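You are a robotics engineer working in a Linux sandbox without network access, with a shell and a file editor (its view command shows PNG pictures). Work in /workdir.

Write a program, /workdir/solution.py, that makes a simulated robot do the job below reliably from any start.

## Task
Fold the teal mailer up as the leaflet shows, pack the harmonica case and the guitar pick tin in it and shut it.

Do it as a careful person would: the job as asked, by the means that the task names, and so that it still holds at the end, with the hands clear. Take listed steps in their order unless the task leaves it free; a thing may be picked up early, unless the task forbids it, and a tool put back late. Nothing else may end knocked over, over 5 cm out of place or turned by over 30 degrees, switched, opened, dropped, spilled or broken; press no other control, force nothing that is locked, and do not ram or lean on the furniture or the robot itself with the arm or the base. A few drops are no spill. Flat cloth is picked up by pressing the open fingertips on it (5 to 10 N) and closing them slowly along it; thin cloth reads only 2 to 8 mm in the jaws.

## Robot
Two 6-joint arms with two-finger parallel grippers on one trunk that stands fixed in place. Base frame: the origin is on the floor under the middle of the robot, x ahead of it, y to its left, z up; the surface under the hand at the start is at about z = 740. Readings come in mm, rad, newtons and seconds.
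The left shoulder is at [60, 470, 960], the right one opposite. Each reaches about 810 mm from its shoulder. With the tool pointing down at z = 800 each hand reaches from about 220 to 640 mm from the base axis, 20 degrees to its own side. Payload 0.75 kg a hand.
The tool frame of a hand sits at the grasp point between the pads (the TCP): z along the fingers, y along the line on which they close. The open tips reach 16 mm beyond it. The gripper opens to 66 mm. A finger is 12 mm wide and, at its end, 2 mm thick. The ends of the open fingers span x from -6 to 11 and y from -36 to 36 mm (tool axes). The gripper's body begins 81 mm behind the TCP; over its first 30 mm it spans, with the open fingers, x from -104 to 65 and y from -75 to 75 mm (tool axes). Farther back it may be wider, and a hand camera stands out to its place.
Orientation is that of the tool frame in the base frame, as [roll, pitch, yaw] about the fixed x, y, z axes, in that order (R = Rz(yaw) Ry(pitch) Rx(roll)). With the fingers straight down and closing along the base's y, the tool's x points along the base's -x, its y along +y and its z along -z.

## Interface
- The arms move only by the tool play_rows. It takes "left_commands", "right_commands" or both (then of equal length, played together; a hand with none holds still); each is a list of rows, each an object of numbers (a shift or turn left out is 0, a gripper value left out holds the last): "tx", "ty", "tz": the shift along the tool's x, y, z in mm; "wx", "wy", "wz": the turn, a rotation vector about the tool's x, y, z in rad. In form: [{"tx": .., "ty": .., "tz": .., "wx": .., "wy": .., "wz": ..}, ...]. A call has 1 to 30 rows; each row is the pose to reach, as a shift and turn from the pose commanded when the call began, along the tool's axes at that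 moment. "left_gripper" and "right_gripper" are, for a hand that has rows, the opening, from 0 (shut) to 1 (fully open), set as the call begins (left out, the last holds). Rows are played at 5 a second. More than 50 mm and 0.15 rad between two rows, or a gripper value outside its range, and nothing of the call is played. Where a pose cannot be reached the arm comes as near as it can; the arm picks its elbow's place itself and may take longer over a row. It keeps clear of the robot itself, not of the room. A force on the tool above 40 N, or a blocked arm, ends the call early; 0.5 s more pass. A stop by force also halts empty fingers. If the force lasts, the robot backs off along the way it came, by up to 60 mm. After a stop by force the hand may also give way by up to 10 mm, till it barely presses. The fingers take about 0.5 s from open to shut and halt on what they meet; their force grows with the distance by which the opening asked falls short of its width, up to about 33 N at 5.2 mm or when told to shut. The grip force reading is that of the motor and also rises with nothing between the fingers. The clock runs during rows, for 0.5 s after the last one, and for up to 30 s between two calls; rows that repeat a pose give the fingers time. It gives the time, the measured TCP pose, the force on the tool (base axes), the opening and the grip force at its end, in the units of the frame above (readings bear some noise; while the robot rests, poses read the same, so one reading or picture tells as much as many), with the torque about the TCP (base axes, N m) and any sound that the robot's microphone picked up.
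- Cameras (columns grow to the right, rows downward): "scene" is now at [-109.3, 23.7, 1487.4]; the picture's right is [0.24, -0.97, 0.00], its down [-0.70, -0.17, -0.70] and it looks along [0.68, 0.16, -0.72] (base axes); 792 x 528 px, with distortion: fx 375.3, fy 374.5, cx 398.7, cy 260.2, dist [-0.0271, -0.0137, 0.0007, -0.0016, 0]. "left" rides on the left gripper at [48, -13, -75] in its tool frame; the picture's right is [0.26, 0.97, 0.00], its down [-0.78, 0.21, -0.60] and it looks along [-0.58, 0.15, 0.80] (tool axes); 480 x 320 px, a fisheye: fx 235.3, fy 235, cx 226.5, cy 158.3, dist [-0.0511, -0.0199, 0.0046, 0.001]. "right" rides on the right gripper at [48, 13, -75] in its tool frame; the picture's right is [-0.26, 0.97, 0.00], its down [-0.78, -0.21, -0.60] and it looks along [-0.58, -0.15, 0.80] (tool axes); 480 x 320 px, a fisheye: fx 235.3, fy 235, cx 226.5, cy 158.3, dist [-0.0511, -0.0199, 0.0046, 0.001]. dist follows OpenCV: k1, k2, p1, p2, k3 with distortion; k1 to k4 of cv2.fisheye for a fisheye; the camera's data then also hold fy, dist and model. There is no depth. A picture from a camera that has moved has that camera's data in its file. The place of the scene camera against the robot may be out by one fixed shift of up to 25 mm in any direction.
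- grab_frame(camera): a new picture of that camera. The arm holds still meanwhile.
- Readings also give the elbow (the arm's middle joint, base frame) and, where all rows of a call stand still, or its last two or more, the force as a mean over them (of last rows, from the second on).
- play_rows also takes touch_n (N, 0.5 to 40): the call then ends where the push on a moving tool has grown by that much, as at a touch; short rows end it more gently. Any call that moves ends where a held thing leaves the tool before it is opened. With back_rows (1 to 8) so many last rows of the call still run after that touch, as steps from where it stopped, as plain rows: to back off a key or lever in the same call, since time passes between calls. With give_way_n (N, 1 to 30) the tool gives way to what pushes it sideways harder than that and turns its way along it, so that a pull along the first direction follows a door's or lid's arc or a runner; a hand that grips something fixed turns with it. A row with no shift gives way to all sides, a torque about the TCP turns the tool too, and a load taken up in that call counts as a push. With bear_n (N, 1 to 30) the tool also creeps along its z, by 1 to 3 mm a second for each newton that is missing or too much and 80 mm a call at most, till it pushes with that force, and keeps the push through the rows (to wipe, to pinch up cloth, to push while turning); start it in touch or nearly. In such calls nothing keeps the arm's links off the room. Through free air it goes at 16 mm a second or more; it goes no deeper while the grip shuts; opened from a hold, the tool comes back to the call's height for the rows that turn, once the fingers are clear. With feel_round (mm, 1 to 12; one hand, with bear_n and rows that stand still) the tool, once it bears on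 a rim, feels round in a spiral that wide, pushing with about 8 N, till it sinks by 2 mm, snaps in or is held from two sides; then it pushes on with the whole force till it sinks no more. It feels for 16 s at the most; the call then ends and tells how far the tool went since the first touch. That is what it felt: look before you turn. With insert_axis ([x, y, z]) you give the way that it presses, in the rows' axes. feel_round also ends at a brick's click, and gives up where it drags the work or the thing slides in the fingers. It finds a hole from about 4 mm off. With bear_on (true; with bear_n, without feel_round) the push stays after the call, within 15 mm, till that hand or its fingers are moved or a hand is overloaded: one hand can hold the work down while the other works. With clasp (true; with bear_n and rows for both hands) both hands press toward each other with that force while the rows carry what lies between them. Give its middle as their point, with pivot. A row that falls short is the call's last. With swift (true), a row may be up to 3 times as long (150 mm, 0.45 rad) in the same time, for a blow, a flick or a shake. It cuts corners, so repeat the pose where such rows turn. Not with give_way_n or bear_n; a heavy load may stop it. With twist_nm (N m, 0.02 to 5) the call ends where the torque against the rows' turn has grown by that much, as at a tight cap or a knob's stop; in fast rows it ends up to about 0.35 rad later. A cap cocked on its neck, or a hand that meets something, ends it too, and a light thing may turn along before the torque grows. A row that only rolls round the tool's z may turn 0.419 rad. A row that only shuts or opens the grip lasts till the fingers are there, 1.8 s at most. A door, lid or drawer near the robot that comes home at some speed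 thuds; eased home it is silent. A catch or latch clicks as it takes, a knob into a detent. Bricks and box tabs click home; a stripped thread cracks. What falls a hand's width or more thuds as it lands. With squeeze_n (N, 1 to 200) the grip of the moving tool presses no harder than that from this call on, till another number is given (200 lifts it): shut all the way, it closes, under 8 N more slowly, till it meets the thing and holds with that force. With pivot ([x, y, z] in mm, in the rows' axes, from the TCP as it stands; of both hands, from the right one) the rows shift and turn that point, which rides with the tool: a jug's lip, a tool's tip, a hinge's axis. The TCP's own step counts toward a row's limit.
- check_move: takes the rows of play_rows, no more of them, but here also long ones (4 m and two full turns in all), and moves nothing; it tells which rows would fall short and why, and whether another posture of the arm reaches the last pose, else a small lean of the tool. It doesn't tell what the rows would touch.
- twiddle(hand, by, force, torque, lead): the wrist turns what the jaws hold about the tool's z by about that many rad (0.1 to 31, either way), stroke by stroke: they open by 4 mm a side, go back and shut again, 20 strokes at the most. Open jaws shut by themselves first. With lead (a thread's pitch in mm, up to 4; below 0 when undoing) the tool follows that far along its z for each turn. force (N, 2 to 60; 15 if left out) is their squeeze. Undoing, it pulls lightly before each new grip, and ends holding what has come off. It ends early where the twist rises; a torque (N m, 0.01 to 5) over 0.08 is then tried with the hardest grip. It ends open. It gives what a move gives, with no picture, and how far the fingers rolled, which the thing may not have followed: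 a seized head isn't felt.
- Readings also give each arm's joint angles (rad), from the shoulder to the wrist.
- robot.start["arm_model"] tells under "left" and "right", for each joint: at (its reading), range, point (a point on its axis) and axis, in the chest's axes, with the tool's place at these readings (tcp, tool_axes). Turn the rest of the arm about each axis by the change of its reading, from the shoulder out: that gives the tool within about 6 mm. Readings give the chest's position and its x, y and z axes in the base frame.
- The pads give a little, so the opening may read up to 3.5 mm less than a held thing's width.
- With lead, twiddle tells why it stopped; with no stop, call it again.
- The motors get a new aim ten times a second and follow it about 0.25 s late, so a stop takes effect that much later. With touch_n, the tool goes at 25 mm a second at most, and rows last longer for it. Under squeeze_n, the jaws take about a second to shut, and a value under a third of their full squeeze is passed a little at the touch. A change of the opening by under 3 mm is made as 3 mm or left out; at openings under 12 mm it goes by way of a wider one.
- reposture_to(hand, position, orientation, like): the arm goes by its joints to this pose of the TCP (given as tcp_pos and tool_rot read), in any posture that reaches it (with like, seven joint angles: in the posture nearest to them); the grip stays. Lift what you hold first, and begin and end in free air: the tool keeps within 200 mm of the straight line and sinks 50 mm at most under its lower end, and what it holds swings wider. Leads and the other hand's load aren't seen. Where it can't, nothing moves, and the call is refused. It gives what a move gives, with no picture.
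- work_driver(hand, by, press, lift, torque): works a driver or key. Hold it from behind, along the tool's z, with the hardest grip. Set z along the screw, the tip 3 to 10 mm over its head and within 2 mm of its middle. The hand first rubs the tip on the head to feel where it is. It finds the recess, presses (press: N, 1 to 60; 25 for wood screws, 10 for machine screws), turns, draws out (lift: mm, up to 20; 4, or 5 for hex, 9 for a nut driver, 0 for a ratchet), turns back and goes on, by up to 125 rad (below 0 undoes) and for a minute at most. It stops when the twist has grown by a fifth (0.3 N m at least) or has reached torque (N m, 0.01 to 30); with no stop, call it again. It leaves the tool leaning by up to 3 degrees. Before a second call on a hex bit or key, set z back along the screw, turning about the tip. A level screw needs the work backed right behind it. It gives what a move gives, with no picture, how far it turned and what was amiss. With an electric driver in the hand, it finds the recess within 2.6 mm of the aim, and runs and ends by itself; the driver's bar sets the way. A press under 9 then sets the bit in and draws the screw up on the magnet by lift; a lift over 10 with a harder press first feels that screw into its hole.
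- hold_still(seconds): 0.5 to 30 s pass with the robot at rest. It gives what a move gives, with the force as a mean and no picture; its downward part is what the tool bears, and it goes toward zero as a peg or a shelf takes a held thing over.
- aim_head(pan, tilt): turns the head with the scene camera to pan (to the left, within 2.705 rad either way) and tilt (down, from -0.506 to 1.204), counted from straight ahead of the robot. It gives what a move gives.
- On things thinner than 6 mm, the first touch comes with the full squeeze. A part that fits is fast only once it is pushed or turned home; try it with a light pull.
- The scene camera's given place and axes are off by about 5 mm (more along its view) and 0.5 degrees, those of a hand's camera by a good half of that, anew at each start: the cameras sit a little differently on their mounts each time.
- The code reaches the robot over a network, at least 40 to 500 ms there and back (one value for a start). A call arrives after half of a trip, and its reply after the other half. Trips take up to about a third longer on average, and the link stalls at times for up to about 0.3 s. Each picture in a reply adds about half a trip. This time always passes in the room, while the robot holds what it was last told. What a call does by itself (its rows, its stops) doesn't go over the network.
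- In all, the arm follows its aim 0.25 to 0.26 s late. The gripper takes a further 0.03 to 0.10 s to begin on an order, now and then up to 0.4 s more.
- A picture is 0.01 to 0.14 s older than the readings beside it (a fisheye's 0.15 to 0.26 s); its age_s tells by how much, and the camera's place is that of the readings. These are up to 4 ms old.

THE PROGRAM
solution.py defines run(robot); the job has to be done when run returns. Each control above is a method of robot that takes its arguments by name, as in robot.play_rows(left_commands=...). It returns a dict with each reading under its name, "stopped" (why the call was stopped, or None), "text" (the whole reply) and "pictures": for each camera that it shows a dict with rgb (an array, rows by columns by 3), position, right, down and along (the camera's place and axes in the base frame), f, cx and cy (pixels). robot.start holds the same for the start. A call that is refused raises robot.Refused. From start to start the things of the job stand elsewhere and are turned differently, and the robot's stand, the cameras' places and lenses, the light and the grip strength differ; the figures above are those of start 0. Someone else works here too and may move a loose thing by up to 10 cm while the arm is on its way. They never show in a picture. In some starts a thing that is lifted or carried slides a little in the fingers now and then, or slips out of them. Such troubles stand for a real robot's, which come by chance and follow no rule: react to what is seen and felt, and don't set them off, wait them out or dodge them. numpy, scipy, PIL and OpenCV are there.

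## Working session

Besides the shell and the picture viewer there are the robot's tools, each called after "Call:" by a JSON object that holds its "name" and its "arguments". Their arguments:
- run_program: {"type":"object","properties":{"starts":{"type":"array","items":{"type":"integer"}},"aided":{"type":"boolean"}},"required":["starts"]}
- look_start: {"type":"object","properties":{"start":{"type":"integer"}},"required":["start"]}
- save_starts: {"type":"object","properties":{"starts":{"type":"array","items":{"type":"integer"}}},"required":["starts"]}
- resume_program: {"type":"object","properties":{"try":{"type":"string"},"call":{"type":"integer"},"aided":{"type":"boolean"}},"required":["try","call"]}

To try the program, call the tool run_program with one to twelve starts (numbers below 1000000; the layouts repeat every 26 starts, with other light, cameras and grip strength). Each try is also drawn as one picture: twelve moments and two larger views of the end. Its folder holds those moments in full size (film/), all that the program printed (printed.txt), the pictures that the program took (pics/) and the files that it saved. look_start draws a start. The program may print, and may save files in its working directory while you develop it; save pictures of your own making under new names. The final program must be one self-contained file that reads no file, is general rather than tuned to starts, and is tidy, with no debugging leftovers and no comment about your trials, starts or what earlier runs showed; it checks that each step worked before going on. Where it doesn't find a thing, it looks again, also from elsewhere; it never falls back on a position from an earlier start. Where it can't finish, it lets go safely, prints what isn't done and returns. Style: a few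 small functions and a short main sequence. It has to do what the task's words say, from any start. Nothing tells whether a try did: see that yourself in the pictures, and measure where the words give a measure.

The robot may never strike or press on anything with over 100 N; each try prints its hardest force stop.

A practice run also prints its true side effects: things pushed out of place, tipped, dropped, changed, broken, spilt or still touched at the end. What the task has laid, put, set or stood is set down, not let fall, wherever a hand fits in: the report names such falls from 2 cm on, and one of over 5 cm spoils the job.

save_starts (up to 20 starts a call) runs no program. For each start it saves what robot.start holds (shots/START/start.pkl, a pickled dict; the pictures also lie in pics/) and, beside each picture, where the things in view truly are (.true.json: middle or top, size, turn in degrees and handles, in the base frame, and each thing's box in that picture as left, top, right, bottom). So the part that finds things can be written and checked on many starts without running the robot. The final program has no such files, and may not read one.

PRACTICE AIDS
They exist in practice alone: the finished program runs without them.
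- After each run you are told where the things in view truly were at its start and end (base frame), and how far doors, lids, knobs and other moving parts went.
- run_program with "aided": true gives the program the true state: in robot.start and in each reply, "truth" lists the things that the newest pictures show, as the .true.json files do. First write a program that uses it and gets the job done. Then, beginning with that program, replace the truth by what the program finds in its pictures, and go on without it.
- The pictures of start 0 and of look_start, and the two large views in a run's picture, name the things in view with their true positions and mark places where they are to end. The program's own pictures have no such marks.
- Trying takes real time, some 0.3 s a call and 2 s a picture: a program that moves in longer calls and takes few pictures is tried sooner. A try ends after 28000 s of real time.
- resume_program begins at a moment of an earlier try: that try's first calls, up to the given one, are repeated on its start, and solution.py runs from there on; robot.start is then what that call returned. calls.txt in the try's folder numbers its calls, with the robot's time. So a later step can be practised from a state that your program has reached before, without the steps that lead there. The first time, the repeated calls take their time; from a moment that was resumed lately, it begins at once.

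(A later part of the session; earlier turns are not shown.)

```bash
cd /workdir && cat f/e_steps.py | head -420
```

```text
# ---------------------------------------------------------------- getting ready

WORK_X = 412  # where the mailer is folded: within reach, and clear of the robot's base plate
PACK_X = 398  # where it is packed and shut
PLATE_X = 185
PARKING = np.array([420, 425])  # where an item waits: off the hands' way, and well behind the table's edge
SURVEY = [(340, 240, 90, 30, 30, -80), (340, 90, 130, -10, -20, -120), (420, 50, 110, -40, -10, 10),
          (350, 30, 190, 30, 70, 80), (380, 300, 160, -20, 50, 120)]
LOOKOUTS = [spot([390, 420, 170], lean(10, 0, -20)), spot([290, 370, 170], lean(20, 0, -20)),
            spot([400, 260, 170], lean(5, 5, -20))]


def find_blank(job):
    """Turn the head until it sees the flat blank. Gives that view and the blank's rough place."""
    for pan in (0.0, 0.5, -0.5):
        job.robot.aim_head(pan=pan, tilt=0.95)
        scene = job.view("scene")
        place = search_mailer(scene, {}, 0)
        if place is not None:
            return scene, place
    raise Mishap("no flat mailer is seen")


def survey(job):
    """Look at the flat blank from several sides, to learn its place and the errors of arms and cameras."""
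    job.both.home()
    (_, before), shots = find_blank(job), []
    for name, hand in job.hands.items():
        for T in [spot(s[:3], lean(*s[3:])) for s in SURVEY] + [HOME]:
            hand.swing(T, ROOM)
            shots.append((name, hand.arm.joints, job.view(name)))
    scene, place = find_blank(job)
    if (np.abs(place - before) > [7, 7, 0.05]).any():
        raise Mishap("the mailer has moved")
    place, offsets, errors = fit_robot(scene, shots, place)
    scene.place = moved(scene.place, errors["scene"])
    if support([scene], place, {}) @ [1, -3] < 80:
        raise Mishap("what is seen doesn't fit the flat mailer")
    job.place, job.camera_errors = place, errors
    for name, arm in job.arms.items():
        arm.offsets = offsets[name]
    job.wait(0.5)
    job.both.relax()


def locate(hand, item):
    """The item's place, as the head sees it, or else a hand from above its side of the table."""
    job = hand.job
    place = find_item(job.view("scene"), item)
    for seeker in (hand, job.hands[OTHER[hand.name]]):
        for T in LOOKOUTS:
            if place is None:
                seeker.swing(T, ROOM)
                place = find_item(job.view(seeker.name), item)
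        if place is None or seeker is not hand:
            seeker.home()
    if place is None:
        raise Mishap(f"the {item} isn't seen")
    return place


def grasp_pose(arm, place, height):
    """The most upright grasp across the item that is in reach and keeps the hand's body off the base plate."""
    body = [(18, 75, -85), (18, -75, -85), (-27, 75, -85), (-27, -75, -85), (60, 0, -80), (-104, 0, -110)]
    grasps = []
    for spin in (0, 180):
        for tilt in range(-40, 41, 10):
            T = on_table(*place) @ spot([0, 0, height], lean(tilt, 0, spin))
            q = inverse(arm.s, T, EASY_WRIST)
            if q is not None and inverse(arm.s, raised(T, 110), q) is not None:
                crowding = max(0, PLATE_X + 45 - apply(T, body)[:, 0].min())
                grasps.append((abs(tilt) + 2 * crowding + 5 * abs(q[5] + 0.5), T))
    if not grasps:
        raise Mishap(f"the {arm.name} hand can't reach the item")
    return min(grasps, key=lambda grasp: grasp[0])[1]


def pick(hand, item, place):
    """Take hold of the item where it lies. Gives the tool's pose in the item's frame."""
    job, arm, (_, width, height) = hand.job, hand.arm, ITEMS[item]
    hand.grip(66)
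    for _ in range(3):
        job.swing(arm, raised(grasp_pose(arm, place, height - 11), 70))
        guess, place = place, find_item(job.view(hand.name), item)
        if place is None:
            hand.home()
            place = locate(hand, item)
        if np.linalg.norm((place - guess)[:2]) < 15:
            break
    T = grasp_pose(arm, place, height - 11)
    if (np.abs(twist(arm.aim, raised(T, 70))) > [20] * 3 + [0.3] * 3).any():
        job.swing(arm, raised(T, 70))
    job.go({arm: [raised(T, 22)]})
    job.go({arm: [T]}, step=10)
    hand.grip(0, squeeze=20)
    if min(abs(arm.width - width), abs(arm.width - height)) > 5:  # after a slip it may lie on its side
        raise Mishap(f"the {item} isn't in the fingers")
    job.carrier, job.picked_at, held = hand.name, T, inv(on_table(*place)) @ arm.tool
    return pose(p=[0, -apply(held, TIP)[1], 0]) @ held


def park(hand, item):
    """Carry the item, just above the table, to where the hands won't sweep."""
    job, arm = hand.job, hand.arm
    place = locate(hand, item)
    if np.linalg.norm(place[:2] - PARKING * [1, arm.s]) < 40:
        return hand.home()
    pick(hand, item, place)
    start = arm.aim
    end = pose(p=[*(PARKING * [1, arm.s] - apply(start, TIP)[:2]), 0]) @ start
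    job.go({arm: [raised(start, 16), raised(end, 16)]}, step=15)
    job.go({arm: [raised(end, 2)]}, step=5)
    hand.release(20)
    job.go({arm: [raised(end, 90)]})
    if find_item(job.view(hand.name), item) is None:
        raise Mishap(f"the {item} isn't where it was put")
    hand.home()


def slide(job, goal, spots, stance=(12, -25), press=9):
    """Press on the mailer with each hand at the handiest of these spots, and slide it to the goal (x, y, yaw)."""
    def awkwardness(point):
        return abs(apply(job.frame, point)[0] - 360) + 0.6 * abs(point[0])

    def over(arm, place, height=0):
        x, y, z = apply(on_table(*place), contacts[arm])
        R = lean(np.interp(x, [300, 400], [8, -14]), *stance)
        return arm.mirror @ spot([x, arm.s * y, z + height], R) @ arm.mirror

    job.let_go()
    contacts = {arm: min(([u, arm.s * v, z] for u, v, z in spots), key=awkwardness) for arm in job.arms.values()}
    job.both.grip(0)
    for arm in contacts:
        job.swing(arm, over(arm, job.place, 60))
    job.go({arm: [over(arm, job.place, 9)] for arm in contacts})
    job.go({arm: [over(arm, job.place, -1)] for arm in contacts}, step=4)
    job.both.stay([0, 0, -6], wait=1)
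    job.both.relax()
    contacts = {arm: apply(inv(job.frame) @ arm.tool, TIP) for arm in contacts}
    job.both.stay([0, 0, -press], wait=press // 2)
    path = np.linspace(job.place, goal, 3 + int(np.linalg.norm((goal - job.place) * [1, 1, 200]) / 10))
    tips = {arm: np.array([apply(on_table(*place), point) for place in path]) for arm, point in contacts.items()}
    job.play({arm: [over(arm, place) for place in path] for arm in contacts},
             {arm: 2.7 * unit(np.diff(tips[arm], axis=0, prepend=tips[arm][:1])) - [0, 0, 9] for arm in contacts})
    job.place = goal
    job.both.insist()
    job.both.stay(wait=1)
    job.both.back_off(60)
    job.both.home()
    job.look()


def square(job, x=WORK_X, slack=1.0):
    """Have the mailer lie straight, this far ahead."""
    for leeway in (1, 1, 1, 1.5, 1.5):
        if (np.abs(job.place - [x, 0, 0]) < max(slack, leeway) * np.array([11, 25, 0.07])).all():
            return
        flat_ears = [(u, 108, 3) for u, wall in ((-85, "front"), (85, "back")) if job.angles[wall] < 10]
        if is_locked(job.angles, "left inner"):
            seat_sides(job)
        else:
            slide(job, np.array([x, 0.0, 0.0]), [(0, 125, 3), *flat_ears])
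    raise Mishap("the mailer doesn't slide")


# ---------------------------------------------------------------- folding
# A crease that is held bent for some seconds keeps about this share of the bend, so walls are bent well past upright.

KEPT = 0.575


def expect(job, panel, low, high):
    if not low <= job.angles[panel] <= high:
        raise Mishap(f"the {panel} stands at {job.angles[panel]:.0f} degrees")


def expect_card(hand, panel):
    if not 1 < hand.arm.width < 7:
        raise Mishap(f"the {panel} isn't in the fingers")


def spring(panel, angle, rest):
    """The moment (N mm) that holds a crease at this angle."""
    _, (du, _), _, outline = PANELS[panel]
    return 0.042 * np.ptp(outline, axis=0)[abs(du)] * max(0, angle - max(rest, 0.52 * angle - 2))


def bend(hand, panel, start, peak, point, tool, across=0, yielding=lambda angle: {}):
    """Push a panel round its crease to the peak angle, hold it there and ease it back.

    At each angle, the fingertip bears on the panel at point(angle), the tool is turned as tool(angle),
    and other creases give way as yielding(angle).
    """
    _, (du, dv), crease, _ = PANELS[hand.named(panel)]

    def sweep(angles, rest):
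        frames = [hand.panel(panel, {panel: a, **yielding(a)}) for a in angles]
        hand.follow([spot(apply(M, point(a)), tool(a), across) for a, M in zip(angles, frames)],
                    [M[:3, 2] * spring(hand.named(panel), a, rest) / (np.dot(point(a), [du, abs(dv), 0]) - crease)
                     for a, M in zip(angles, frames)])

    sweep(steps(start, peak), hand.angle(panel))
    rest = hand.job.angles[hand.named(panel)] = max(hand.angle(panel), KEPT * peak)
    hand.job.wait(5)
    sweep(steps(peak, rest - 14), rest)


def flick(hand, panel, edge, creases, peak, force):
    """Lift a flat panel's free edge by friction: bear on it with a fingertip and follow its arc."""
    def frame(angle):
        return hand.panel(panel, {**dict.fromkeys(NAMES[1:], 0), **dict.fromkeys(creases, angle / len(creases))})

    def at(angle, out=0, z=0):
        return spot(apply(frame(angle), edge + [0, out, z]) + found, lean(0, 8), 33)

    found, angles = 0, [1, 3, 7, *steps(7, peak, 8)]
    hand.swing(at(0, 4, 45))
    hand.go(at(0, 4, 10), grip=66)
    hand.go(at(0, 4, -0.7), step=4)
    hand.relax()
    found = (hand.tip(33) - edge) * [1, 0, 1]
    hand.go(at(0), push=[0, -force, -1], step=10, wait=2)
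    hand.relax()
    found = hand.tip(33) - edge
    hand.follow([at(a) for a in angles], [-force * frame(a)[:3, 1] for a in angles])
    hand.go(at(peak, 15, 0.5), step=16)


def get_under(hand, panel, u, v, creases, peak, force):
    """Slip the outer fingertip under the flat panel whose edge is at (u, v)."""
    def at(out, z, tilt):
        return spot([u, v + out, z], lean(0, tilt), 33)

    for tries in range(3):
        if tries != 1 or sum(map(hand.angle, creases)) < 7:
            flick(hand, panel, np.array([u, v, 0]), creases, peak, force)
        hand.go(at(8, 22, 35), at(6, 8, 52))
        hand.go(at(6, 2.5, 54), step=4)
        hand.go(at(-20, 3, 58), push=[0, -1.5, 0.5], step=6)
        if hand.tip(33)[1] < v - 8:
            return
        hand.go(at(6, 3, 52), at(20, 25, 45), step=15)
        hand.job.look(hand.named(panel))
    raise Mishap(f"the finger doesn't get under the {hand.named(panel)}")


def raise_wall(hand, wall, peak):
    """Lift the front or back wall off the table by way of its ear, and pinch the ear straight again."""
    def at(angle, width=66):
        M = hand.panel(wall, {wall: angle})
        point = [d * np.interp(angle, [4, 30], [100, 108]), np.interp(angle, [4, 20], [90, 72]), 0]
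        swivel = -d * np.interp(angle, [10, 45], [0, 29 - 9 * d])
        tilt = np.interp(angle, [4, 40, 60, 80], [58, 86, 86, 96])
        return M @ spot(point, about("z", np.radians(swivel)) @ lean(0, tilt), width / 2)

    def push(angle):
        return hand.panel(wall, {wall: angle})[:3, 2] * spring(wall, angle, 0) / 54

    job, d, ear = hand.job, PANELS[wall][1][0], hand.named(wall + " ear")
    get_under(hand, ear, 88 * d, 134, [ear], 36, 6)
    hand.go(at(4), push=[0, -1.5, 1], step=7)
    angles = steps(4, peak - 12)
    hand.follow(list(map(at, angles)), list(map(push, angles)))
    for width in (44, 22, 0):
        hand.go(at(peak - width / 6, width), push=0.8 * push(peak), step=15, grip=width)
    job.angles.update({wall: KEPT * peak, ear: 3})
    job.wait(3)
    hand.grip(66)
    hand.go(*map(at, steps(peak - 30, KEPT * peak - 12)), step=15)
    hand.back_off(75)
    hand.home()
    job.look(wall, ear)
    expect(job, wall, 30, 95)


def raise_back(hand):
    """Lay the blank straight, as far ahead as the leaflet allows, and lift its back wall."""
    job = hand.job
    square(job, np.clip(free_depth(job.view("scene")) - 300, 322, WORK_X))
    crowded = job.place[0] < 365
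    job.hold("right", [-22 if crowded else 0, 20, 3], lean(-3, 15, -45) if crowded else lean(-20, 15, 0))
    raise_wall(hand, "back", 82)


def fold_back(hand):
    """Lift the back wall, then bend it over by the lid, which stays upright and so ends leaning back."""
    def pinch(back, lid, v=66):
        M = hand.panel("lid", {"back": back, "lid": lid})
        return M @ spot([174, v, MID], about("z", -0.24) @ lean(0, np.interp(back, [35, 62], [72, 90])))

    def drive(backs, lids, back_rest, lid_rest):
        moments = [spring("back", a, back_rest) + spring("lid", -b, -lid_rest) for a, b in zip(backs, lids)]
        hand.follow(list(map(pinch, backs, lids)),
                    [hand.panel("back", {"back": a})[:3, 2] * moment / 65 for a, moment in zip(backs, moments)])

    job = hand.job
    if job.angles["back"] < 30:
        raise_back(hand)
    square(job, WORK_X - 4, slack=1.1)
    job.hold("right", [-25, 20, 3], lean(-31, 22, 25))
    back, lid = job.angles["back"], job.angles["lid"]
    hand.swing(pinch(back, lid, 165))
    hand.go(pinch(back, lid), pinch(max(back, 62), lid), step=15, grip=66)
    hand.grip(0)
    expect_card(hand, "lid")
    backs = np.r_[steps(max(back, 62), 150), steps(150, 161, 2.5)]
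    drive(backs, np.minimum(lid, 75 - backs), back, lid)
    job.angles.update({"back": 89, "lid": -47, "left back ear": -43, "right back ear": -43})
    job.wait(8)
    backs = steps(161, 94)
    drive(backs, np.interp(backs, [94, 161], [-48, -86]), 94, -48)
    hand.grip(40)
    hand.back_off(100)
    hand.home()
    job.look("left back ear", "right back ear")
    expect(job, "back", 84, 100)


def fold_front(hand):
    """Lift the front wall, then bend it over with the shut fingers."""
    def point(angle):
        return [-110, 41, np.interp(angle, [45, 80], [-6, 0])]

    def tool(angle):
        return lean(*(np.interp(angle, [40, 140], ends) for ends in ((-18, -43), (11, 25), (-17, -29))))

    job = hand.job
    square(job, slack=1.3)
    if job.angles["front"] < 30:
        job.hold("right", [0, 25, 3], lean(-8, 14, 10))
        raise_wall(hand, "front", 92)
    job.hold("right", [31, 45, 3], lean(-18, 2), push=[-2, 0, -16])
    start = job.angles["front"] - 12
    T = spot(apply(hand.panel("front", {"front": start}), point(start + 12)), tool(start + 12))
    hand.swing(backed(T, 70))
    hand.go(T, step=20, grip=0)
    bend(hand, "front", start, 147, point, tool)
    job.angles.update({"left front ear": -37, "right front ear": -37})
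    hand.back_off(70)
    hand.home()
    job.look("left front ear", "right front ear")
    expect(job, "front", 82, 100)


def crimp_ear(hand, wall):
    """Sweep an ear round with one finger and crimp it flat against its wall, which the other finger backs.

    Tells whether both layers of card were between the fingers.
    """
    def at(out, inward, width, rise=5, roll=12 * (wall == "back")):
        R = about("y", np.radians(roll)) @ about("z", -0.47 * d) @ lean(0, 90, 90 - 90 * d)
        return M @ spot([d * (75 + rise), 85 + out, MID + inward], R, -d * width / 2)

    def push(angle):
        return M[:3, :3] @ [0, -sind(angle), cosd(angle)] * spring(ear, angle, start) / 50

    job, ear, d = hand.job, hand.named(wall + " ear"), PANELS[wall][1][0]
    M, start = hand.panel(wall), job.angles[ear]
    behind = 48 * sind(min(start, 0)) - 20
    hand.swing(at(95, 10, 0, 70))
    hand.go(at(85, behind, 0, 25), at(26, behind, 0, 4), step=20, grip=0)
    hand.go(at(28, behind / 2 - 10, 0, 2), at(33, -20, 0, 0), push=0.7 * push(0), step=10)
    hand.grip(50)
    angles = steps(8, 80, 9)
    hand.follow([at(38 * cosd(a), 38 * sind(a), 50, min(7, a / 5)) for a in angles],
                [push(a) + [0, 0, 1.5] for a in angles])
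    hand.insist()
    hand.go(at(-10, 40, 50), push=push(100), step=7)
    hand.grip(36, squeeze=15)
    hand.go(at(-20, 35, 36), at(-30, 36, 36), push=push(135) * [0.3, 0.6, 0], step=7)
    for width in (26, 16):
        hand.go(at(-30, width - 2, width), step=9, grip=width)
    hand.go(at(-29, 5, 6, roll=0), step=9, wait=12, grip=0)
    crimped = 4.5 < hand.arm.width < 9
    job.angles[ear] = 100
    for out, width in ((-29, 14), (-29, 22), (-26, 30), (-20, 38)):
        hand.go(at(out, width + 1, width), step=9, grip=width)
    hand.go(at(-10, 41, 40), at(20, 41, 40), at(70, 41, 40, 25), at(85, 41, 40, 65), step=12)
    hand.home()
    return crimped


def fold_ear(hand, wall):
    job, ear = hand.job, hand.named(wall + " ear")
    if job.angles[ear] >= 88:
        return
    square(job, slack=1.5)
    steady(hand)
    crimped = crimp_ear(hand, wall)
    job.look(ear)
    expect(job, ear, 70 if crimped else 88, 120)


def steady(hand):
    """Have the other hand hold the mailer down in the middle."""
    hand.job.hold(OTHER[hand.name], [0, 15, 3], lean(-14, 10, 6))


def raise_side(hand):
    """Lift a side's long flap and bend it up. The pinch covers its inner crease, so that the next one gives first."""
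    def at(outer, top, width=0, v=152):
        return hand.panel("top", {"outer": outer, "top": top}) @ spot([0, v, MID], lean(0, 90), width / 2)

    def push(outer):
        return hand.panel("outer", {"outer": outer})[:3, 2] * min(3, outer / 12)

    job = hand.job
    if hand.angle("outer") > 38:
        return
    if all(job.angles[side + " outer"] < 10 for side in SIDE):
        square(job, slack=1.8)
    steady(hand)
    get_under(hand, "inner", 0, 224, ["top", "inner"], 68, 5)
    hand.go(at(6, 26, 32, 196), push=[0, -1, 1], step=8, grip=32)
    hand.go(at(18, 20, 32), push=[0, -1, 1], step=7)
    hand.go(at(18, 20, 14), push=[0, -0.5, 1], step=6, grip=14)
    hand.insist(4)
    hand.go(at(18, 20), step=6, wait=2, grip=0)
    expect_card(hand, hand.named("inner"))
    hand.follow([at(20 - top / 10, top) for top in steps(20, 78)], np.zeros(3))
```

```bash
cd /workdir && sed -n 420,742p f/e_steps.py
```

```text
    hand.follow([at(20 - top / 10, top) for top in steps(20, 78)], np.zeros(3))
    job.wait(1)
    angles = steps(12, 87, 4)
    hand.follow([at(a, 91 - 1.07 * a) for a in angles], list(map(push, angles)))
    hand.insist(6)
    job.angles.update({hand.named("outer"): 50, hand.named("top"): 12, hand.named("inner"): 5})
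    job.wait(3)
    hand.go(at(68, 5), at(50, 12), step=6)
    hand.grip(26)
    hand.back_off(90)
    hand.home()
    job.look(hand.named("outer"))
    expect(job, hand.named("outer"), 35, 80)


def astride(v, z, tilt, width):
    """The pose of a hand astride its side wall, with the outer fingertip at (v, z)."""
    return spot([-8, v, z], lean(-8, tilt), width / 2)


def click_tabs(job):
    """Pinch each inner wall against its outer wall and press it down into the slots."""
    hands = job.both
    hands.go(astride(93, 20, 8, 32), astride(94, 6, 6, 32), push=[0, -2, -2], step=6, grip=32)
    hands.go(astride(89, 14, 5, 10), step=6, wait=4, grip=0)
    for hand in job.hands.values():
        if hand.arm.width > 13:  # its tabs stick on the base: rock the inner finger up
            hand.go(astride(89, 12, 14, 20), astride(89, 14, 5, 10), step=2, wait=2)
    hands.grip(0, squeeze=16)
    hands.go(astride(88, 8, 3, 10), push=[0, 0, -10], step=2, wait=14)
    hands.stay(wait=2)


def fold_sides(job):
    """With both hands, stand the outer walls up, turn the inner walls in over the ears and click their tabs home."""
    hands = job.both
    way_in = [astride(*stop, 55) for stop in ((200, 42, 65), (140, 42, 65), (98, 48, 60), (95, 48, 15), (95, 38, 15))]
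    job.let_go()
    job.look()
    hands.grip(55)
    hands.swing(astride(225, 60, 65, 55))
    hands.go(way_in[0])
    hands.go(*way_in[1:3], push=[0, -3, 0], step=12)
    hands.go(*way_in[3:], push=[0, -2, -4], step=8)
    hands.go(astride(95, 38, 12, 32), push=[0, -2, -4], step=6, wait=1, grip=32)
    click_tabs(job)
    if job.clicks < 4:
        click_tabs(job)
    thickness = max(arm.width for arm in hands.arms)
    for name in SIDE:
        job.angles = with_side(job.angles, name, LOCKED)
    hands.grip(20)
    hands.go(astride(95, 24, 8, 36), step=6, grip=36)
    hands.go(astride(97, 48, 15, 55), step=8, grip=55)
    hands.go(*way_in[2::-1], step=15)
    hands.home()
    job.look()
    for name in SIDE:
        expect(job, name + " inner", 80, 100)
    if thickness > 11.5:
        raise Mishap("an inner wall is short of its slots")


def seat_sides(job):
    """Press on the side walls' tops, so that the tabs sit fast, and draw the mailer a little nearer."""
    slide(job, np.array([PACK_X, 0.0, 0.0]), [(0, 77, 68)], stance=(56, 0), press=16)


def drive_flap(hand, peak, rest):
    """Pinch the tuck flap from the side, bring lid and flap to the peak angles, and let them go at the rest angles."""
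    def pinch(angles, v=55):
        return hand.panel("flap", dict(zip(("lid", "flap"), angles))) @ spot([266, v, MID], lean(0, 90, 180))

    job = hand.job
    start = job.angles["lid"], job.angles["flap"]
    hand.swing(pinch(start, 150))
    hand.grip(30)
    hand.go(pinch(start), step=20)
    hand.grip(0)
    expect_card(hand, "flap")
    hand.go(*map(pinch, np.linspace(start, peak, 20)), step=15)
    hand.insist()
    job.angles["lid"], job.angles["flap"] = rest
    job.wait(4)
    hand.go(*map(pinch, np.linspace(peak, rest, 10)), step=15)
    hand.grip(22)
    hand.back_off(95)
    hand.home()
    job.look("lid", "flap")


def fold_flap(hand):
    square(hand.job, PACK_X, slack=1.7)
    steady(hand)
    lid = hand.angle("lid")
    drive_flap(hand, (lid - 15, 106), (lid, 56))
    expect(hand.job, "flap", 42, 75)


def fold_wing(hand):
    """Bend a lid wing forward with the finger that is behind it."""
    def yielding(angle):
        return {"back": np.interp(angle, [0, 10], [back, 90]),
                "lid": lid + np.interp(angle, [0, 15, 40, 70, 102], [0, 8, 14, 13, 8])}

    square(hand.job, PACK_X, slack=1.7)
    steady(hand)
    R, back, lid = hand.panel("lid")[:3, :3] @ lean(0, 86), hand.angle("back"), hand.angle("lid")
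    T = spot(apply(hand.panel("wing"), [166, 115, -14]), R, 33)
    hand.swing(backed(T, 50))
    hand.go(T, step=20)
    bend(hand, "wing", hand.angle("wing") - 10, 104, lambda angle: [166, 115, 0], lambda angle: R, 33, yielding)
    hand.back_off(70)
    hand.home()
    hand.job.look(hand.named("wing"))
    expect(hand.job, hand.named("wing"), 40, 80)


# ---------------------------------------------------------------- packing and shutting
# The items lie side by side. The tin goes in at the middle and is pushed to the front; the harmonica case
# goes in behind it, tilted to keep the fingers off the back wall. For each: (u, v) of its front edge, and the tilt.

BEDS = {"guitar pick tin": (-19, -32, -4), "harmonica case": (12.5, 15, -22)}
TUCKED = 163  # lid and flap together are bent at least this far when the flap is behind the front wall


def look_inside(hand, item):
    """The u of the item's front and rear edges in the mailer and the v of its middle, or None."""
    hand.swing(spot([-10, 35, 105], lean(-5, -8, -90)))
    hand.grip(66)
    return find_packed(hand.job.view(hand.name), item, hand.job.frame)


def find_inside(hand, item):
    extent = look_inside(hand, item)
    if extent is None:
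        raise Mishap(f"the {item} isn't seen in the mailer")
    return extent


def put_in(hand, item):
    """Fetch the item, lift it over the side wall and set it down in its bed."""
    job, arm, (u, v, tilt), width = hand.job, hand.arm, BEDS[item], ITEMS[item][1]
    held = pick(hand, item, locate(hand, item))
    bed = pose(about("y", np.radians(tilt)), [u, v, 5]) @ pose(p=[width / 2, 0, 0])
    T = max((bed @ pose(about("z", yaw)) @ held for yaw in (np.pi / 2, -np.pi / 2)), key=lambda T: arm.s * T[1, 0])
    job.go({arm: [raised(arm.aim, 20), job.frame @ pose(p=[-30, 220 * arm.s, 22]) @ T]}, step=20)
    job.look()
    over_the_wall = [-30, 200 * arm.s, 80], [-30, 0, 80], [tilt, 0, 70], [0, 0, 28]
    job.go({arm: [job.frame @ pose(p=by) @ T for by in over_the_wall]}, step=20)
    job.go({arm: [job.frame @ T]}, step=7)
    hand.release()
    hand.back_off(90)


def pack(hand, item):
    hand.job.let_go()
    square(hand.job, PACK_X, slack=1.7)
    if look_inside(hand, item) is None:
        hand.home()
        put_in(hand, item)
        find_inside(hand, item)
    hand.home()
    hand.job.look()


def push_forward(hand, item):
    """Push the item toward the front wall, leaving room for the tuck flap."""
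    _, rear, v = find_inside(hand, item)
    end = rear + 5.5
    for _ in range(3):
        if rear > 3:
            end -= rear
            behind = spot([min(38, rear + 14), hand.arm.s * v, 12], lean(-18, 0, -90))
            ahead = spot([max(end, -3), hand.arm.s * v, 12], lean(-5, 0, -90))
            hand.grip(0)
            hand.go(raised(behind, 80), raised(behind, 25))
            hand.go(behind, ahead, step=5)
            hand.go(pose(p=[6, 0, 12]) @ ahead, pose(p=[-12, 0, 90]) @ ahead, step=19)
            _, rear, v = find_inside(hand, item)
    hand.home()
    hand.job.look()
    if rear > 6:
        raise Mishap(f"the {item} doesn't slide forward")


def hold_by_wall(job, u):
    """Hold the mailer down with the flank of the right fingers on the side wall."""
    job.hold("right", [u, 80, 69], lean(-5, 70))


def raise_lid(hand):
    """Have the lid stand upright."""
    job, lid, flap = hand.job, hand.angle("lid"), hand.angle("flap")
    if lid < -15:
        square(job, PACK_X, slack=1.5)
    if not -15 <= lid <= 28:
        hold_by_wall(job, -35)
        drive_flap(hand, (26, flap + 12) if lid < 0 else (-8, flap), (4, flap))
        job.let_go()
    expect(job, "lid", -15, 28)


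def tuck_wings(job):
    """With one finger of each hand on a wing and the other behind the lid, lower it until the wings are inside."""
    def at(lid, wing, width):
        point = apply(hands.panel("wing", {"lid": lid, "wing": wing}), [195, 108, 0])
        return spot(point, hands.panel("lid", {"lid": lid})[:3, :3] @ lean(0, 115, 180), width / 2)

    def push(lid, wing):
        return (hands.panel("wing", {"lid": lid, "wing": wing})[:3, 2] * spring("left wing", wing, rest) / 31
                + hands.panel("lid", {"lid": lid})[:3, 2] * (1 + spring("lid", lid, start) / 148) * (lid > start))

    hands = job.both
    job.look()
    start, rest = job.angles["lid"], min(job.angles["left wing"], job.angles["right wing"], 68)
    hands.grip(52)
    hands.swing(backed(at(start, rest - 15, 52), 45))
    hands.go(at(start, rest - 15, 52), step=20)
    wings, lids = steps(rest - 15, 103, 7), steps(start, 57, 4)
    hands.follow([at(start, wing, 52) for wing in wings], [push(start, wing) for wing in wings])
    hands.go(at(start, 103, 36), push=push(start, 103), step=4, grip=36)
    hands.follow([at(lid, 103, 36) for lid in lids], [push(lid, 103) for lid in lids])
    job.angles.update({"lid": 45, "left wing": 88, "right wing": 88})


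def set_lid_ajar(job):
    """Let the wings go and bend the lid on, so far that it springs back only to half shut and keeps them inside."""
    def at(lid, width=66):
        return hands.panel("lid", {"lid": lid}) @ spot([197, 58, 0], lean(0, 132, 180), -width / 2)

    def push(lid):
        return 1.4 * hands.panel("lid", {"lid": lid})[:3, 2]

    hands, lids = job.both, steps(58, job.lid_bend, 3)
    for width in (36, 50, 66):
        hands.go(at(58, width), push=push(58), step=5, grip=width)
    hands.follow(list(map(at, lids)), list(map(push, lids)))
    job.wait(6)
    hands.go(*map(at, steps(job.lid_bend, 40, 9)), step=5)
    hands.back_off(70)
    hands.home()
    job.look("lid")
    job.lid_bend += np.clip(45 - job.angles["lid"], -12, 8)
    expect(job, "lid", 34, 58)


def tuck_flap(hand):
    """Straddle the lid's front edge: one finger bends the flap in behind the front wall, the other lowers the lid."""
    def on_flap(lid, flap, width):
        point = apply(hand.panel("flap", {"lid": lid, "flap": flap}), [263, -45, 0])
        return spot(point, tool(np.interp(lid, [50, 66], [20, 30])), -width / 2)

    def on_lid(lid, width=66):
        return spot(apply(hand.panel("lid", {"lid": lid}), [185, -45, 0]), tool(10), width / 2)

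    def tool(tilt):
        return about("y", np.radians(-tilt)) @ lean(0, 22, -90)

    def push(lid, flap):
        return hand.panel("flap", {"lid": lid, "flap": flap})[:3, 2] * np.interp(flap, [rest, 100], [0, 4])

    job = hand.job
    hold_by_wall(job, -5)
    start, rest = job.angles["lid"], job.angles["flap"]
    level = min(start + 5, 48)
    path = np.linspace((start, rest - 7), (level, 124), 15)
    hand.swing(raised(backed(on_flap(start, rest - 15, 66), 20), 25))
    hand.go(on_flap(start, rest - 15, 66), step=20)
    hand.follow([on_flap(*angles, 66) for angles in path], [push(*angles) for angles in path])
    hand.go(on_flap(level + 2, 124, 44), push=[3.2, 0, -2.7], step=6, grip=44)
    hand.follow([on_flap(lid, 123, 44) for lid in steps(level + 2, 66, 2)], [2.5, 0, -3.5])
    hand.go(on_lid(68, 44), push=[0, 0, -4], step=5)
    hand.go(on_lid(69), on_lid(75), push=[0, 0, -4], step=6, grip=66)
    job.let_go()
    hand.follow([on_lid(lid) for lid in steps(75, 90, 2)], [0, 0, -8])
    hand.stay([0, 0, -14], wait=5)
    job.angles.update({"lid": 91, "flap": 88})
    hand.stay(wait=1)
    hand.back_off(70)
    hand.home()
    job.look("lid", "flap")


def press_lid(hand):
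    """Press the lid home near its front edge."""
    job, angles = hand.job, steps(hand.angle("lid") - 10, 90, 3)
    path = [spot(apply(hand.panel("lid", {"lid": a}), [200, 0, 0]), lean(-15, 12, -25)) for a in angles]
    hand.grip(0)
    hand.swing(raised(path[0], 30))
    hand.follow(path, [[0, 0, -min(7, k)] for k in range(len(path))])
    hand.stay([0, 0, -17], wait=10)
    job.angles.update({"lid": 91, "flap": 88})
    hand.stay(wait=1)
    hand.back_off(70)
    hand.home()
    job.look("lid")


def is_shut(hand):
    """Look along the mailer's top: does the lid lie level with the walls?"""
    hand.go(spot([10, 150, 60], lean(0, 70, -58)), wait=2)
    gap = lid_gap(hand.job.view(hand.name), hand.job.frame)
    hand.back_off(50)
    hand.home()
    return gap < 3


def shut(hand):
    job = hand.job
    if job.angles["lid"] + job.angles["flap"] < TUCKED:
        raise_lid(hand)
        tuck_wings(job)
        set_lid_ajar(job)
        tuck_flap(hand)
        expect(job, "flap", TUCKED - job.angles["lid"], 125)
    for _ in range(2):
        if is_shut(hand):
            return
        press_lid(hand)
    raise Mishap("the lid doesn't stay down")
```

```bash
cd /workdir && ./build final && cp solution.py final058.py && ./rep 059_start193 'shut the lid' | cut -c1-220 | head -70; cat f/z_dev.py
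```

```text
== 059_start193 t=906
  !! 765 MISHAP pack the pick tin: Mishap('dropped')
  !! 815 MISHAP pack the harmonica case: Mishap('dropped')
   832 hold_by_wall:2  r -68,228,141 lag -1,-1,-1 F 3,-1,-2 w0.0
   833 hold_by_wall:2  r -38,119,83 lag 1,-0,0 F -1,2,2 w0.0
   834 hold_by_wall:2  r -35,81,77 lag 0,-1,1 F -4,1,2 w0.0
   835 hold_by_wall:2  r -35,78,70 lag -0,2,-2 F -3,2,5 w0.0
   837 hold_by_wall:2  r -34,77,69 lag -0,1,0 F -3,5,22 w0.0
           [-5.  4.  0.]  
 837 shut lid               396 3 0 e4,-4,-1 |   
   839 drive_flap:7    l 102,149,190 lag 2,1,1 F -4,1,1 w65.9
   840 drive_flap:8    l 103,149,191 lag 1,1,-0 F -3,1,1 w29.9
   842 drive_flap:9    l 104,54,188 lag -0,1,3 F -4,2,2 w29.9
   843 drive_flap:10   l 106,54,187 lag -2,1,3 F -4,1,1 w2.0
   848 drive_flap:12   l -33,55,161 lag -4,0,-5 F 5,-6,3 w2.0
   849 drive_flap:13   l -34,55,161 lag -4,0,-4 F 4,-4,5 w2.0
   850 drive_flap:13   l -34,55,160 lag -3,0,-3 F 6,-8,5 w2.2
   851 drive_flap:13   l -35,55,160 lag -3,-0,-3 F 6,-9,6 w2.2
   855 drive_flap:15  
   858 drive_flap:16   l 7,56,193 lag -0,-1,-1 F -4,4,4 w2.0
   859 drive_flap:17   l 7,56,191 lag -0,-1,2 F -2,2,3 w22.0
   861 drive_flap:18   l 7,149,193 lag -0,1,-1 F 2,-2,-3 w22.0
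   862 drive_flap:19   l -63,224,141 lag -1,-1,-1 F 4,-0,-2 w22.0
   864 drive_flap:19   l -63,224,140 lag -1,-2,-0 F 3,-1,-1 w65.5
           [-6.  7.  3.]  lw 58 LI 2 rw 62
 864 shut lid               394 6 2 e4,-4,-1 |   
   866 raise_lid:8     r -33,79,70 lag -0,2,-0 F -2,1,2 w0.0
   867 raise_lid:8     r -35,117,84 lag -2,2,-0 F 3,-1,-4 w0.0
   868 raise_lid:8     r -71,229,140 lag -1,-0,-0 F 2,-1,-2 w0.0
   869 raise_lid:8     r -72,230,141 lag -0,-1,-1 F 3,-1,-1 w65.5
           [-4.  3.  1.]  
 869 shut lid               394 5 2 e4,-4,-1 |   
   872 tuck_wings:13   l -56,223,140 lag -1,-2,-0 F 2,-1,-2 w51.7 r -72,230,141 lag -0,-1,-1 F 3,-1,-1 w51.7
   874 tuck_wings:14   l 69,130,143 lag 1,0,0 F -4,1,3 w51.7
   876 tuck_wings:14   r 71,133,143 lag -0,-2,1 F -5,1,3 w51.7
   877 tuck_wings:15   l 52,90,142 lag -0,-0,1 F 5,-2,-3 w51.7 r 51,90,142 lag 0,1,0 F 6,-1,-3 w51.7
   880 tuck_wings:17   l 38,55,143 lag 2,5,-1 F -2,3,2 w51.8 r 31,49,143 lag 10,12,-1 F -5,3,1 w51.8
   881 tuck_wings:18   l 27,54,142 lag 6,10,-0 F 4,-2,-4 w35.8 r 23,51,144 lag 10,13,-2 F 7,-2,0 w36.4
   885 tuck_wings:19   l -29,55,96 lag 8,9,-4 F 4,-1,-0 w36.0 r -28,52,105 lag 6,12,-12 F 6,-0,3 w36.9
   886 set_lid_ajar:10  l -26,71,93 lag 3,-1,2 F -0,-1,-4 w35.8 r -27,66,99 lag 4,4,-4 F -0,-0,-0 w36.2
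   888 set_lid_ajar:10  l -29,73,90 lag 4,1,0 F 3,-2,-1 w49.9 r -26,73,92 lag 1,1,-2 F 4,-2,-1 w51.5
   889 set_lid_ajar:10  l -31,78,84 lag 3,2,0 F 4,-3,-2 w65.9 r -28,77,91 lag -1,3,-7 F 4,-5,2 w65.3
   891 set_lid_ajar:11  l -31,82,57 lag 1,-2,2 F 3,-2,-3 w65.9 r -26,72,91 lag -4,8,-32 F -5,9,29 w64.1
   898 set_lid_ajar:12 
   900 set_lid_ajar:13  l -20,80,108 lag 1,-0,0 F -4,2,1 w65.9 r -20,82,108 lag 1,-2,1 F -4,2,0 w66.1
   902 set_lid_ajar:14  l 14,131,142 lag 1,1,-2 F -0,-1,-4 w65.9 r 17,136,139 lag -1,-4,1 F -0,-0,-4 w66.1
   904 set_lid_ajar:15  l -55,223,140 lag -2,-1,-0 F 4,-1,-1 w65.9
   906 set_lid_ajar:15  r -71,228,141 lag -1,0,-1 F 3,-1,-2 w66.1
           [ -58. -117.   21.] tilt 77 lw 64 LI -4 rw 70
 906 shut lid               394 5 2 e58,117,-21 |  | SEEN rw 88(70) LI 45(-4) lw 88(64) LOST
  !! 906 MISHAP shut the lid: Mishap("the mailer isn't seen as expected")
 906 shut lid               394 5 2 e58,117,-21 |  | SEEN rw 88(70) LI 45(-4) lw 88(64) LOST
 906 shut lid               394 5 2 e58,117,-21 |  | SEEN rw 88(70) LI 45(-4) lw 88(64) LOST
 906 shut lid               394 5 2 e58,117,-21 |  | SEEN rw 88(70) LI 45(-4) lw 88(64) LOST

# ======== development only
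import pickle, traceback
np.set_printoptions(suppress=True,linewidth=220,precision=1)
TN={'back':'back wall','front':'front wall','lid':'lid','flap':'tuck flap'}
for _h in SIDE: TN.update({_h+' outer':_h+' outer wall',_h+' top':_h+' wall top',_h+' inner':_h+' inner wall',_h+' wing':_h+' lid wing',_h+' front ear':_h+' front ear',_h+' back ear':_h+' back ear'})
LOG=[];DEV=dict(step='',job=None,truth=None,t=0)
class Stop(BaseException): pass
def snap(job): return dict(t=DEV['t'],step=DEV['step'],place=job.place.copy(),angles=dict(job.angles),arms={n:dict(tool=a.tool,aim=a.aim,push=a.push,width=a.width,joints=a.joints,offsets=a.offsets,measured=a.measured) for n,a in job.arms.items()})
class Proxy:
    def __init__(s,r): s.r=r
    def __getattr__(s,k):
        f=getattr(s.r,k)
        if k in('start','Refused'): return f
        def g(**a):
            try: r=f(**a)
            except s.r.Refused as e: LOG.append(dict(kind='note',text='REFUSED %s %s'%(k,e),t=DEV['t']));raise
            DEV['t']=r.get('time_s',DEV['t'])
            if k=='grab_frame':
                DEV['truth']=r.get('truth');DEV['n']=DEV.get('n',0)+1
                LOG.append(dict(snap(DEV['job']),kind='pic',cam=a['camera'],data=dict(r['pictures'][a['camera']],rgb=cv2.imencode('.png',r['pictures'][a['camera']]['rgb'])[1]),truth=r.get('truth'),err=DEV['job'].camera_errors[a['camera']]))
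            return r
        return g
def wrap(o,name):
    def deco(f):
        old=getattr(o,name);setattr(o,name,lambda *a,**k:f(old,*a,**k))
    return deco
@wrap(Job,'take')
def _(old,job,reply,*a):
    try: old(job,reply,*a)
    finally:
        st=[f for f in traceback.extract_stack() if f.filename==__file__ and f.name in globals() and f.name not in('run','attempt','_')]
        LOG.append(dict(snap(job),kind='move',where='%s:%d'%(st[-1].name,st[-1].lineno-globals()[st[-1].name].__code__.co_firstlineno) if st else '',reply={k:v for k,v in reply.items() if k not in('pictures','truth')}))
        if DEV['step'].startswith(TRACE): job.robot.grab_frame(camera='scene')
@wrap(Job,'look')
def _(old,job,*d):
    before=snap(job);ok=False
    try: old(job,*d);ok=True
    finally: LOG.append(dict(snap(job),kind='look',before=before,doubt=d,ok=ok,holder=job.holder))
@wrap(Job,'__init__')
def _(old,job,robot): old(job,robot);DEV['job']=job
_attempt=attempt;_run=run
def attempt(job,name,step,*a):
    global RESUME
    if RESUME:
        if not name.startswith(RESUME['step']): return True
        job.place=np.array(RESUME['place']);job.angles=RESUME['angles'];job.camera_errors={k:np.array(v) for k,v in RESUME['err'].items()}
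        for n,arm in job.arms.items(): arm.offsets=np.array(RESUME['offsets'][n])
        DEV['step']='resume';job.wait(.5);job.both.relax();RESUME=None
        for h in job.hands.values():
            if h.tip()[2]<100: h.back_off(100)
            h.home()
        job.look()
    DEV['step']=name
    def once(*a):
        try: step(*a)
        except Exception as e:
            LOG.append(dict(kind='note',text='MISHAP %s: %r'%(name,e),t=DEV['t']));DEV['bad']=DEV.get('bad',0)+1
            if DEV['bad']>MISHAPS: job.robot.grab_frame(camera='scene');raise Stop
            raise
    ok=_attempt(job,name,step if step is survey else once,*a)
    if name.startswith(LAST): EXTRA(job);raise Stop
    return ok
def run(robot):
    try: _run(Proxy(robot))
    except Stop: pass
    except Exception: LOG.append(dict(kind='note',text=traceback.format_exc(),t=DEV['t']));print(traceback.format_exc()[-600:])
    finally: pickle.dump(LOG,open('log.pkl','wb'))
RESUME=None;TRACE=('-',);LAST='-';MISHAPS=5;EXTRA=lambda job:0
__file__=run.__code__.co_filename
```

```bash
cd /workdir && cat t30.py; cat t29.py; ls runs/059_start193 runs/059_start193/film; cat runs/059_start193/printed.txt; ./rep 059_start192 'shut the lid' | cut -c1-200 | sed -n 24,60p
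```

```text
"pictures of a try between two numbers"
from vt import *
d='runs/'+sys.argv[1];a,b=map(int,sys.argv[2:4]);cams=sys.argv[4:] or ['scene','left','right'];ims=[]
for f in sorted(glob.glob(d+'/pics/*.png'),key=lambda f:int(f.split('/')[-1].split('_')[0])):
    n,c=f.split('/')[-1][:-4].split('_')
    if a<=int(n)<=b and c in cams:
        im=cv2.imread(f)[...,::-1]
        im=im[:280,186:606] if c=='scene' else im
        im=cv2.resize(im,(360,240));cv2.putText(im,n+c,(5,20),0,.6,(255,255,255),2);ims.append(im)
sheet(ims[:16],4)
"last look inside of each try of a run"
from vt import *
ims=[]
for d in sorted(sum([glob.glob('runs/%s_start*'%r) for r in sys.argv[1:]],[])):
    best=None
    for f in sorted(glob.glob(d+'/pics/*_left.json')):
        j=json.load(open(f))
        if abs(j['position'][1])<130 and 880<j['position'][2]<960 and int(f.split('/')[-1][:3])>400: best=f
    if best is None: continue
    im=cv2.imread(best[:-4]+'png')[...,::-1].copy()[:220,70:410].copy();cv2.putText(im,d.split('start')[1],(5,20),0,.7,(255,255,255),2);ims.append(im)
sheet(ims,4)
runs/059_start193:
calls.txt
film
film.png
log.pkl
pics
printed.txt
solution.py

runs/059_start193/film:
00_0s.png
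01_52s.png
02_138s.png
03_243s.png
04_405s.png
05_513s.png
06_671s.png
07_771s.png
08_808s.png
09_837s.png
10_912s.png
11_929s.png
drop 15 [-29. -35.  92.]
pack the pick tin: dropped
drop 11 [ -4.  75. 101.]
pack the harmonica case: dropped
shut the lid: the mailer isn't seen as expected
shut the lid: the mailer isn't seen as expected
shut the lid: the mailer isn't seen as expected
shut the lid: the mailer isn't seen as expected
Not done: shut the lid
   880 drive_flap:19   l -70,221,141 lag 1,-0,-1 F -2,0,-0 w65.8
           [-6.  2.  1.]  lw 55 rw 57 LI 3
 880 shut lid               395 7 0 e5,2,0 |   
   882 raise_lid:8     r -33,79,70 lag -0,2,-0 F -1,1,2 w0.0
   882 raise_lid:8     r -37,119,82 lag -0,1,2 F 3,-1,-3 w0.0
   884 raise_lid:8     r -67,231,139 lag 1,0,1 F 2,-0,-2 w0.0
   885 raise_lid:8     r -68,232,139 lag 2,-1,1 F 2,-0,-1 w65.7
           [-6. -4. -0.]  
 885 shut lid               395 5 0 e6,2,0 |   
   887 tuck_wings:13   l -62,221,141 lag -1,-0,-1 F 1,-1,0 w51.8 r -67,231,139 lag 2,-1,1 F 3,-1,-1 w51.7
   889 tuck_wings:14   l 69,131,143 lag 0,1,1 F -5,0,2 w51.8
   891 tuck_wings:14   r 69,131,144 lag 0,0,0 F -4,2,2 w51.7
   892 tuck_wings:15   l 49,91,143 lag 1,0,0 F 6,-2,-2 w51.8 r 50,91,141 lag 0,-1,2 F 5,-2,-4 w51.7
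   895 tuck_wings:17   l 35,53,143 lag 4,7,-1 F -3,5,2 w51.9 r 32,52,143 lag 6,8,-1 F -5,3,2 w51.9
   896 tuck_wings:18   l 25,53,141 lag 7,11,-0 F 5,-1,-3 w36.0 r 25,54,142 lag 6,10,-1 F 5,-2,-1 w36.2
   899 tuck_wings:19   l -33,53,93 lag 11,11,-1 F 4,-1,-3 w35.9 r -24,53,106 lag 2,11,-14 F 5,-2,5 w37.1
   901 set_lid_ajar:10  l -26,70,92 lag 3,0,2 F -1,-1,-3 w35.9 r -26,66,96 lag 3,4,-2 F -0,-2,-0 w36.5
   902 set_lid_ajar:10  l -28,73,88 lag 2,2,2 F 4,-3,-3 w49.9 r -28,72,91 lag 2,2,-2 F 4,-4,-2 w49.4
   903 set_lid_ajar:10  l -32,78,83 lag 3,2,1 F 4,-3,-3 w65.9 r -29,75,92 lag 0,5,-7 F 5,-4,2 w65.5
   905 set_lid_ajar:11  l -31,80,57 lag 1,0,2 F 4,-3,-3 w65.9 r -26,72,91 lag -4,8,-32 F -4,8,31 w64.7
   912 set_lid_ajar:12 
   914 set_lid_ajar:13  l -21,81,106 lag 2,-1,2 F -4,2,1 w65.9 r -21,79,107 lag 1,1,0 F -4,2,0 w66.0
   916 set_lid_ajar:14  l 16,134,139 lag -1,-2,1 F 0,0,-3 w65.9 r 16,132,140 lag -1,-0,-0 F 0,-0,-5 w66.0
   917 set_lid_ajar:15  l -62,220,141 lag -2,0,-1 F 3,-1,-2 w65.9
   919 set_lid_ajar:15  r -66,229,140 lag 1,0,-0 F 2,-1,-1 w66.0
           [ -63. -131.   23.] tilt 76 lw 68 rw 68 LI -4
 919 shut lid               395 5 0 e63,131,-23 |  | SEEN rw 88(68) LI 45(-4) lw 88(68) LOST
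  !! 919 MISHAP shut the lid: Mishap("the mailer isn't seen as expected")
 919 shut lid               395 5 0 e63,131,-23 |  | SEEN rw 88(69) LI 45(-4) lw 88(68) LOST
 919 shut lid               395 5 0 e63,131,-23 |  | SEEN rw 88(69) LI 45(-4) lw 88(68) LOST
 919 shut lid               395 5 0 e63,131,-23 |  | SEEN rw 88(69) LI 45(-4) lw 88(68) LOST
```

```bash
cd /workdir && python3 t29.py 059 && cp v/a.png v/b.png; ./rep 059_start193 'pack' | cut -c1-200 | head -90
```

```text
== 059_start193 t=906
   732 pack:1          l 2,15,4 lag -1,1,-0 F -2,5,6 w0.0
   734 pack:1          l -24,33,106 lag -2,1,0 F 3,-4,-2 w0.0
   736 pack:1          l -66,225,142 lag -1,1,-2 F 3,-1,-1 w0.0
   738 pack:1          l -66,225,142 lag -1,1,-2 F 3,-1,-2 w66.1
   740 look_inside:2   r -9,35,104 lag -1,-0,1 F -4,7,-0 w66.1
   741 look_inside:3  
           [-5.  3.  1.]  
   744 pack:4          r -66,224,141 lag -0,-0,-1 F 4,-2,-1 w66.1
           [-5.  3.  1.]  
   747 locate:7        r -6,419,170 lag -0,-1,0 F -5,-0,-1 w66.1
           [-5.  3.  1.]  
   748 pick:3         
   749 pick:5          r 23,426,76 lag -1,-1,1 F 0,-1,2 w66.1
           [-5.  3.  1.]  
   751 pick:15         r 22,424,30 lag 1,0,-1 F 1,-1,1 w66.1
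   752 pick:16         r 23,425,8 lag 0,-0,-1 F 1,-1,2 w66.1
   753 pick:17         r 23,424,8 lag 1,-0,-1 F -1,0,3 w45.0
   758 put_in:6        r -26,252,34 lag -1,0,3 F -4,2,1 w45.0
           [-5.  3.  1.]  
 758 pack pick tin          395 -2 -0 e3,-4,-1 |   
   762 put_in:9        r -29,35,92 lag 2,-3,2 F -3,5,-1 w45.0
   764 put_in:9        r -28,35,93 lag 2,-2,1 F -3,6,0 w50.9
   765 put_in:9        r -28,34,93 lag 1,-2,1 F -2,3,1 w0.0
  !! 765 MISHAP pack the pick tin: Mishap('dropped')
   766                 r -28,34,93 lag 0,0,0 F -3,4,0 w7.9
   768                 r -34,34,182 lag -0,-1,1 F -1,-2,-2 w7.9
   770                 r -62,223,141 lag -2,0,-1 F 4,-2,-1 w7.9
   771                 r -63,224,141 lag -1,-0,-1 F 1,-1,-1 w65.9
           [-3.  4.  1.]  
 771 pack pick tin          396 -2 -0 e4,-4,-1 |   
   776 look_inside:2   r -12,34,104 lag 2,1,1 F -4,7,-1 w65.9
   777 look_inside:3  
           [-4.  4.  1.]  
   780 pack:7          r -65,223,141 lag -1,0,-1 F 2,-1,-0 w65.9
           [-4.  4.  1.]  
 780 pack pick tin          396 -2 -0 e4,-4,-1 |   
   790 look_inside:2   l -10,34,103 lag 0,1,2 F -4,6,-0 w66.1
   791 look_inside:3  
           [-4.  4.  1.]  
   794 pack:4          l -66,226,142 lag -1,1,-2 F 3,-2,-2 w66.1
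           [-4.  4.  1.]  
   797 locate:7        l -6,421,169 lag -1,1,1 F -4,0,-1 w66.1
           [-4.  4.  1.]  
   798 pick:3         
   799 pick:5          l 16,436,80 lag -1,0,1 F 1,-0,2 w66.1
           [-4.  4.  1.]  
   801 pick:15         l 16,436,34 lag -1,-1,-1 F 1,0,2 w66.1
   802 pick:16         l 16,437,11 lag -1,-1,0 F 0,1,2 w66.1
   804 pick:17         l 16,437,10 lag -1,-1,1 F 1,0,2 w39.2
   808 put_in:6        l -2,233,44 lag -1,1,0 F -2,2,0 w39.2
           [-4.  4.  1.]  
 808 pack harmonica case    397 -2 0 e5,-4,-1 |   
   812 put_in:9        l -4,75,101 lag 2,-1,1 F -2,4,-0 w39.2
   813 put_in:9        l -5,75,101 lag 2,-1,1 F -0,0,-0 w45.4
   815 put_in:9        l -4,75,101 lag 1,-1,1 F 0,-1,-0 w0.0
  !! 815 MISHAP pack the harmonica case: Mishap('dropped')
   816                 l -4,75,101 lag 0,0,0 F 0,1,-1 w7.9
   817                 l -37,73,185 lag -0,1,-1 F -0,-0,-2 w7.9
   820                 l -66,226,141 lag -0,1,-1 F 3,-1,-2 w7.9
   821                 l -66,227,141 lag -1,-0,-1 F 3,-1,-2 w65.9
           [-5.  4.  1.]  
 821 pack harmonica case    396 -2 -0 e4,-4,-1 |   
   826 look_inside:2   l -10,35,104 lag 0,-0,1 F -5,5,-0 w65.9
   827 look_inside:3  
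           [-4.  4.  1.]  
   829 pack:7          l -66,226,141 lag -0,1,-1 F 4,-2,-1 w65.9
           [-4.  9.  1.]  
 829 pack harmonica case    397 3 1 e5,-4,-0 |   
  !! 906 MISHAP shut the lid: Mishap("the mailer isn't seen as expected")
```

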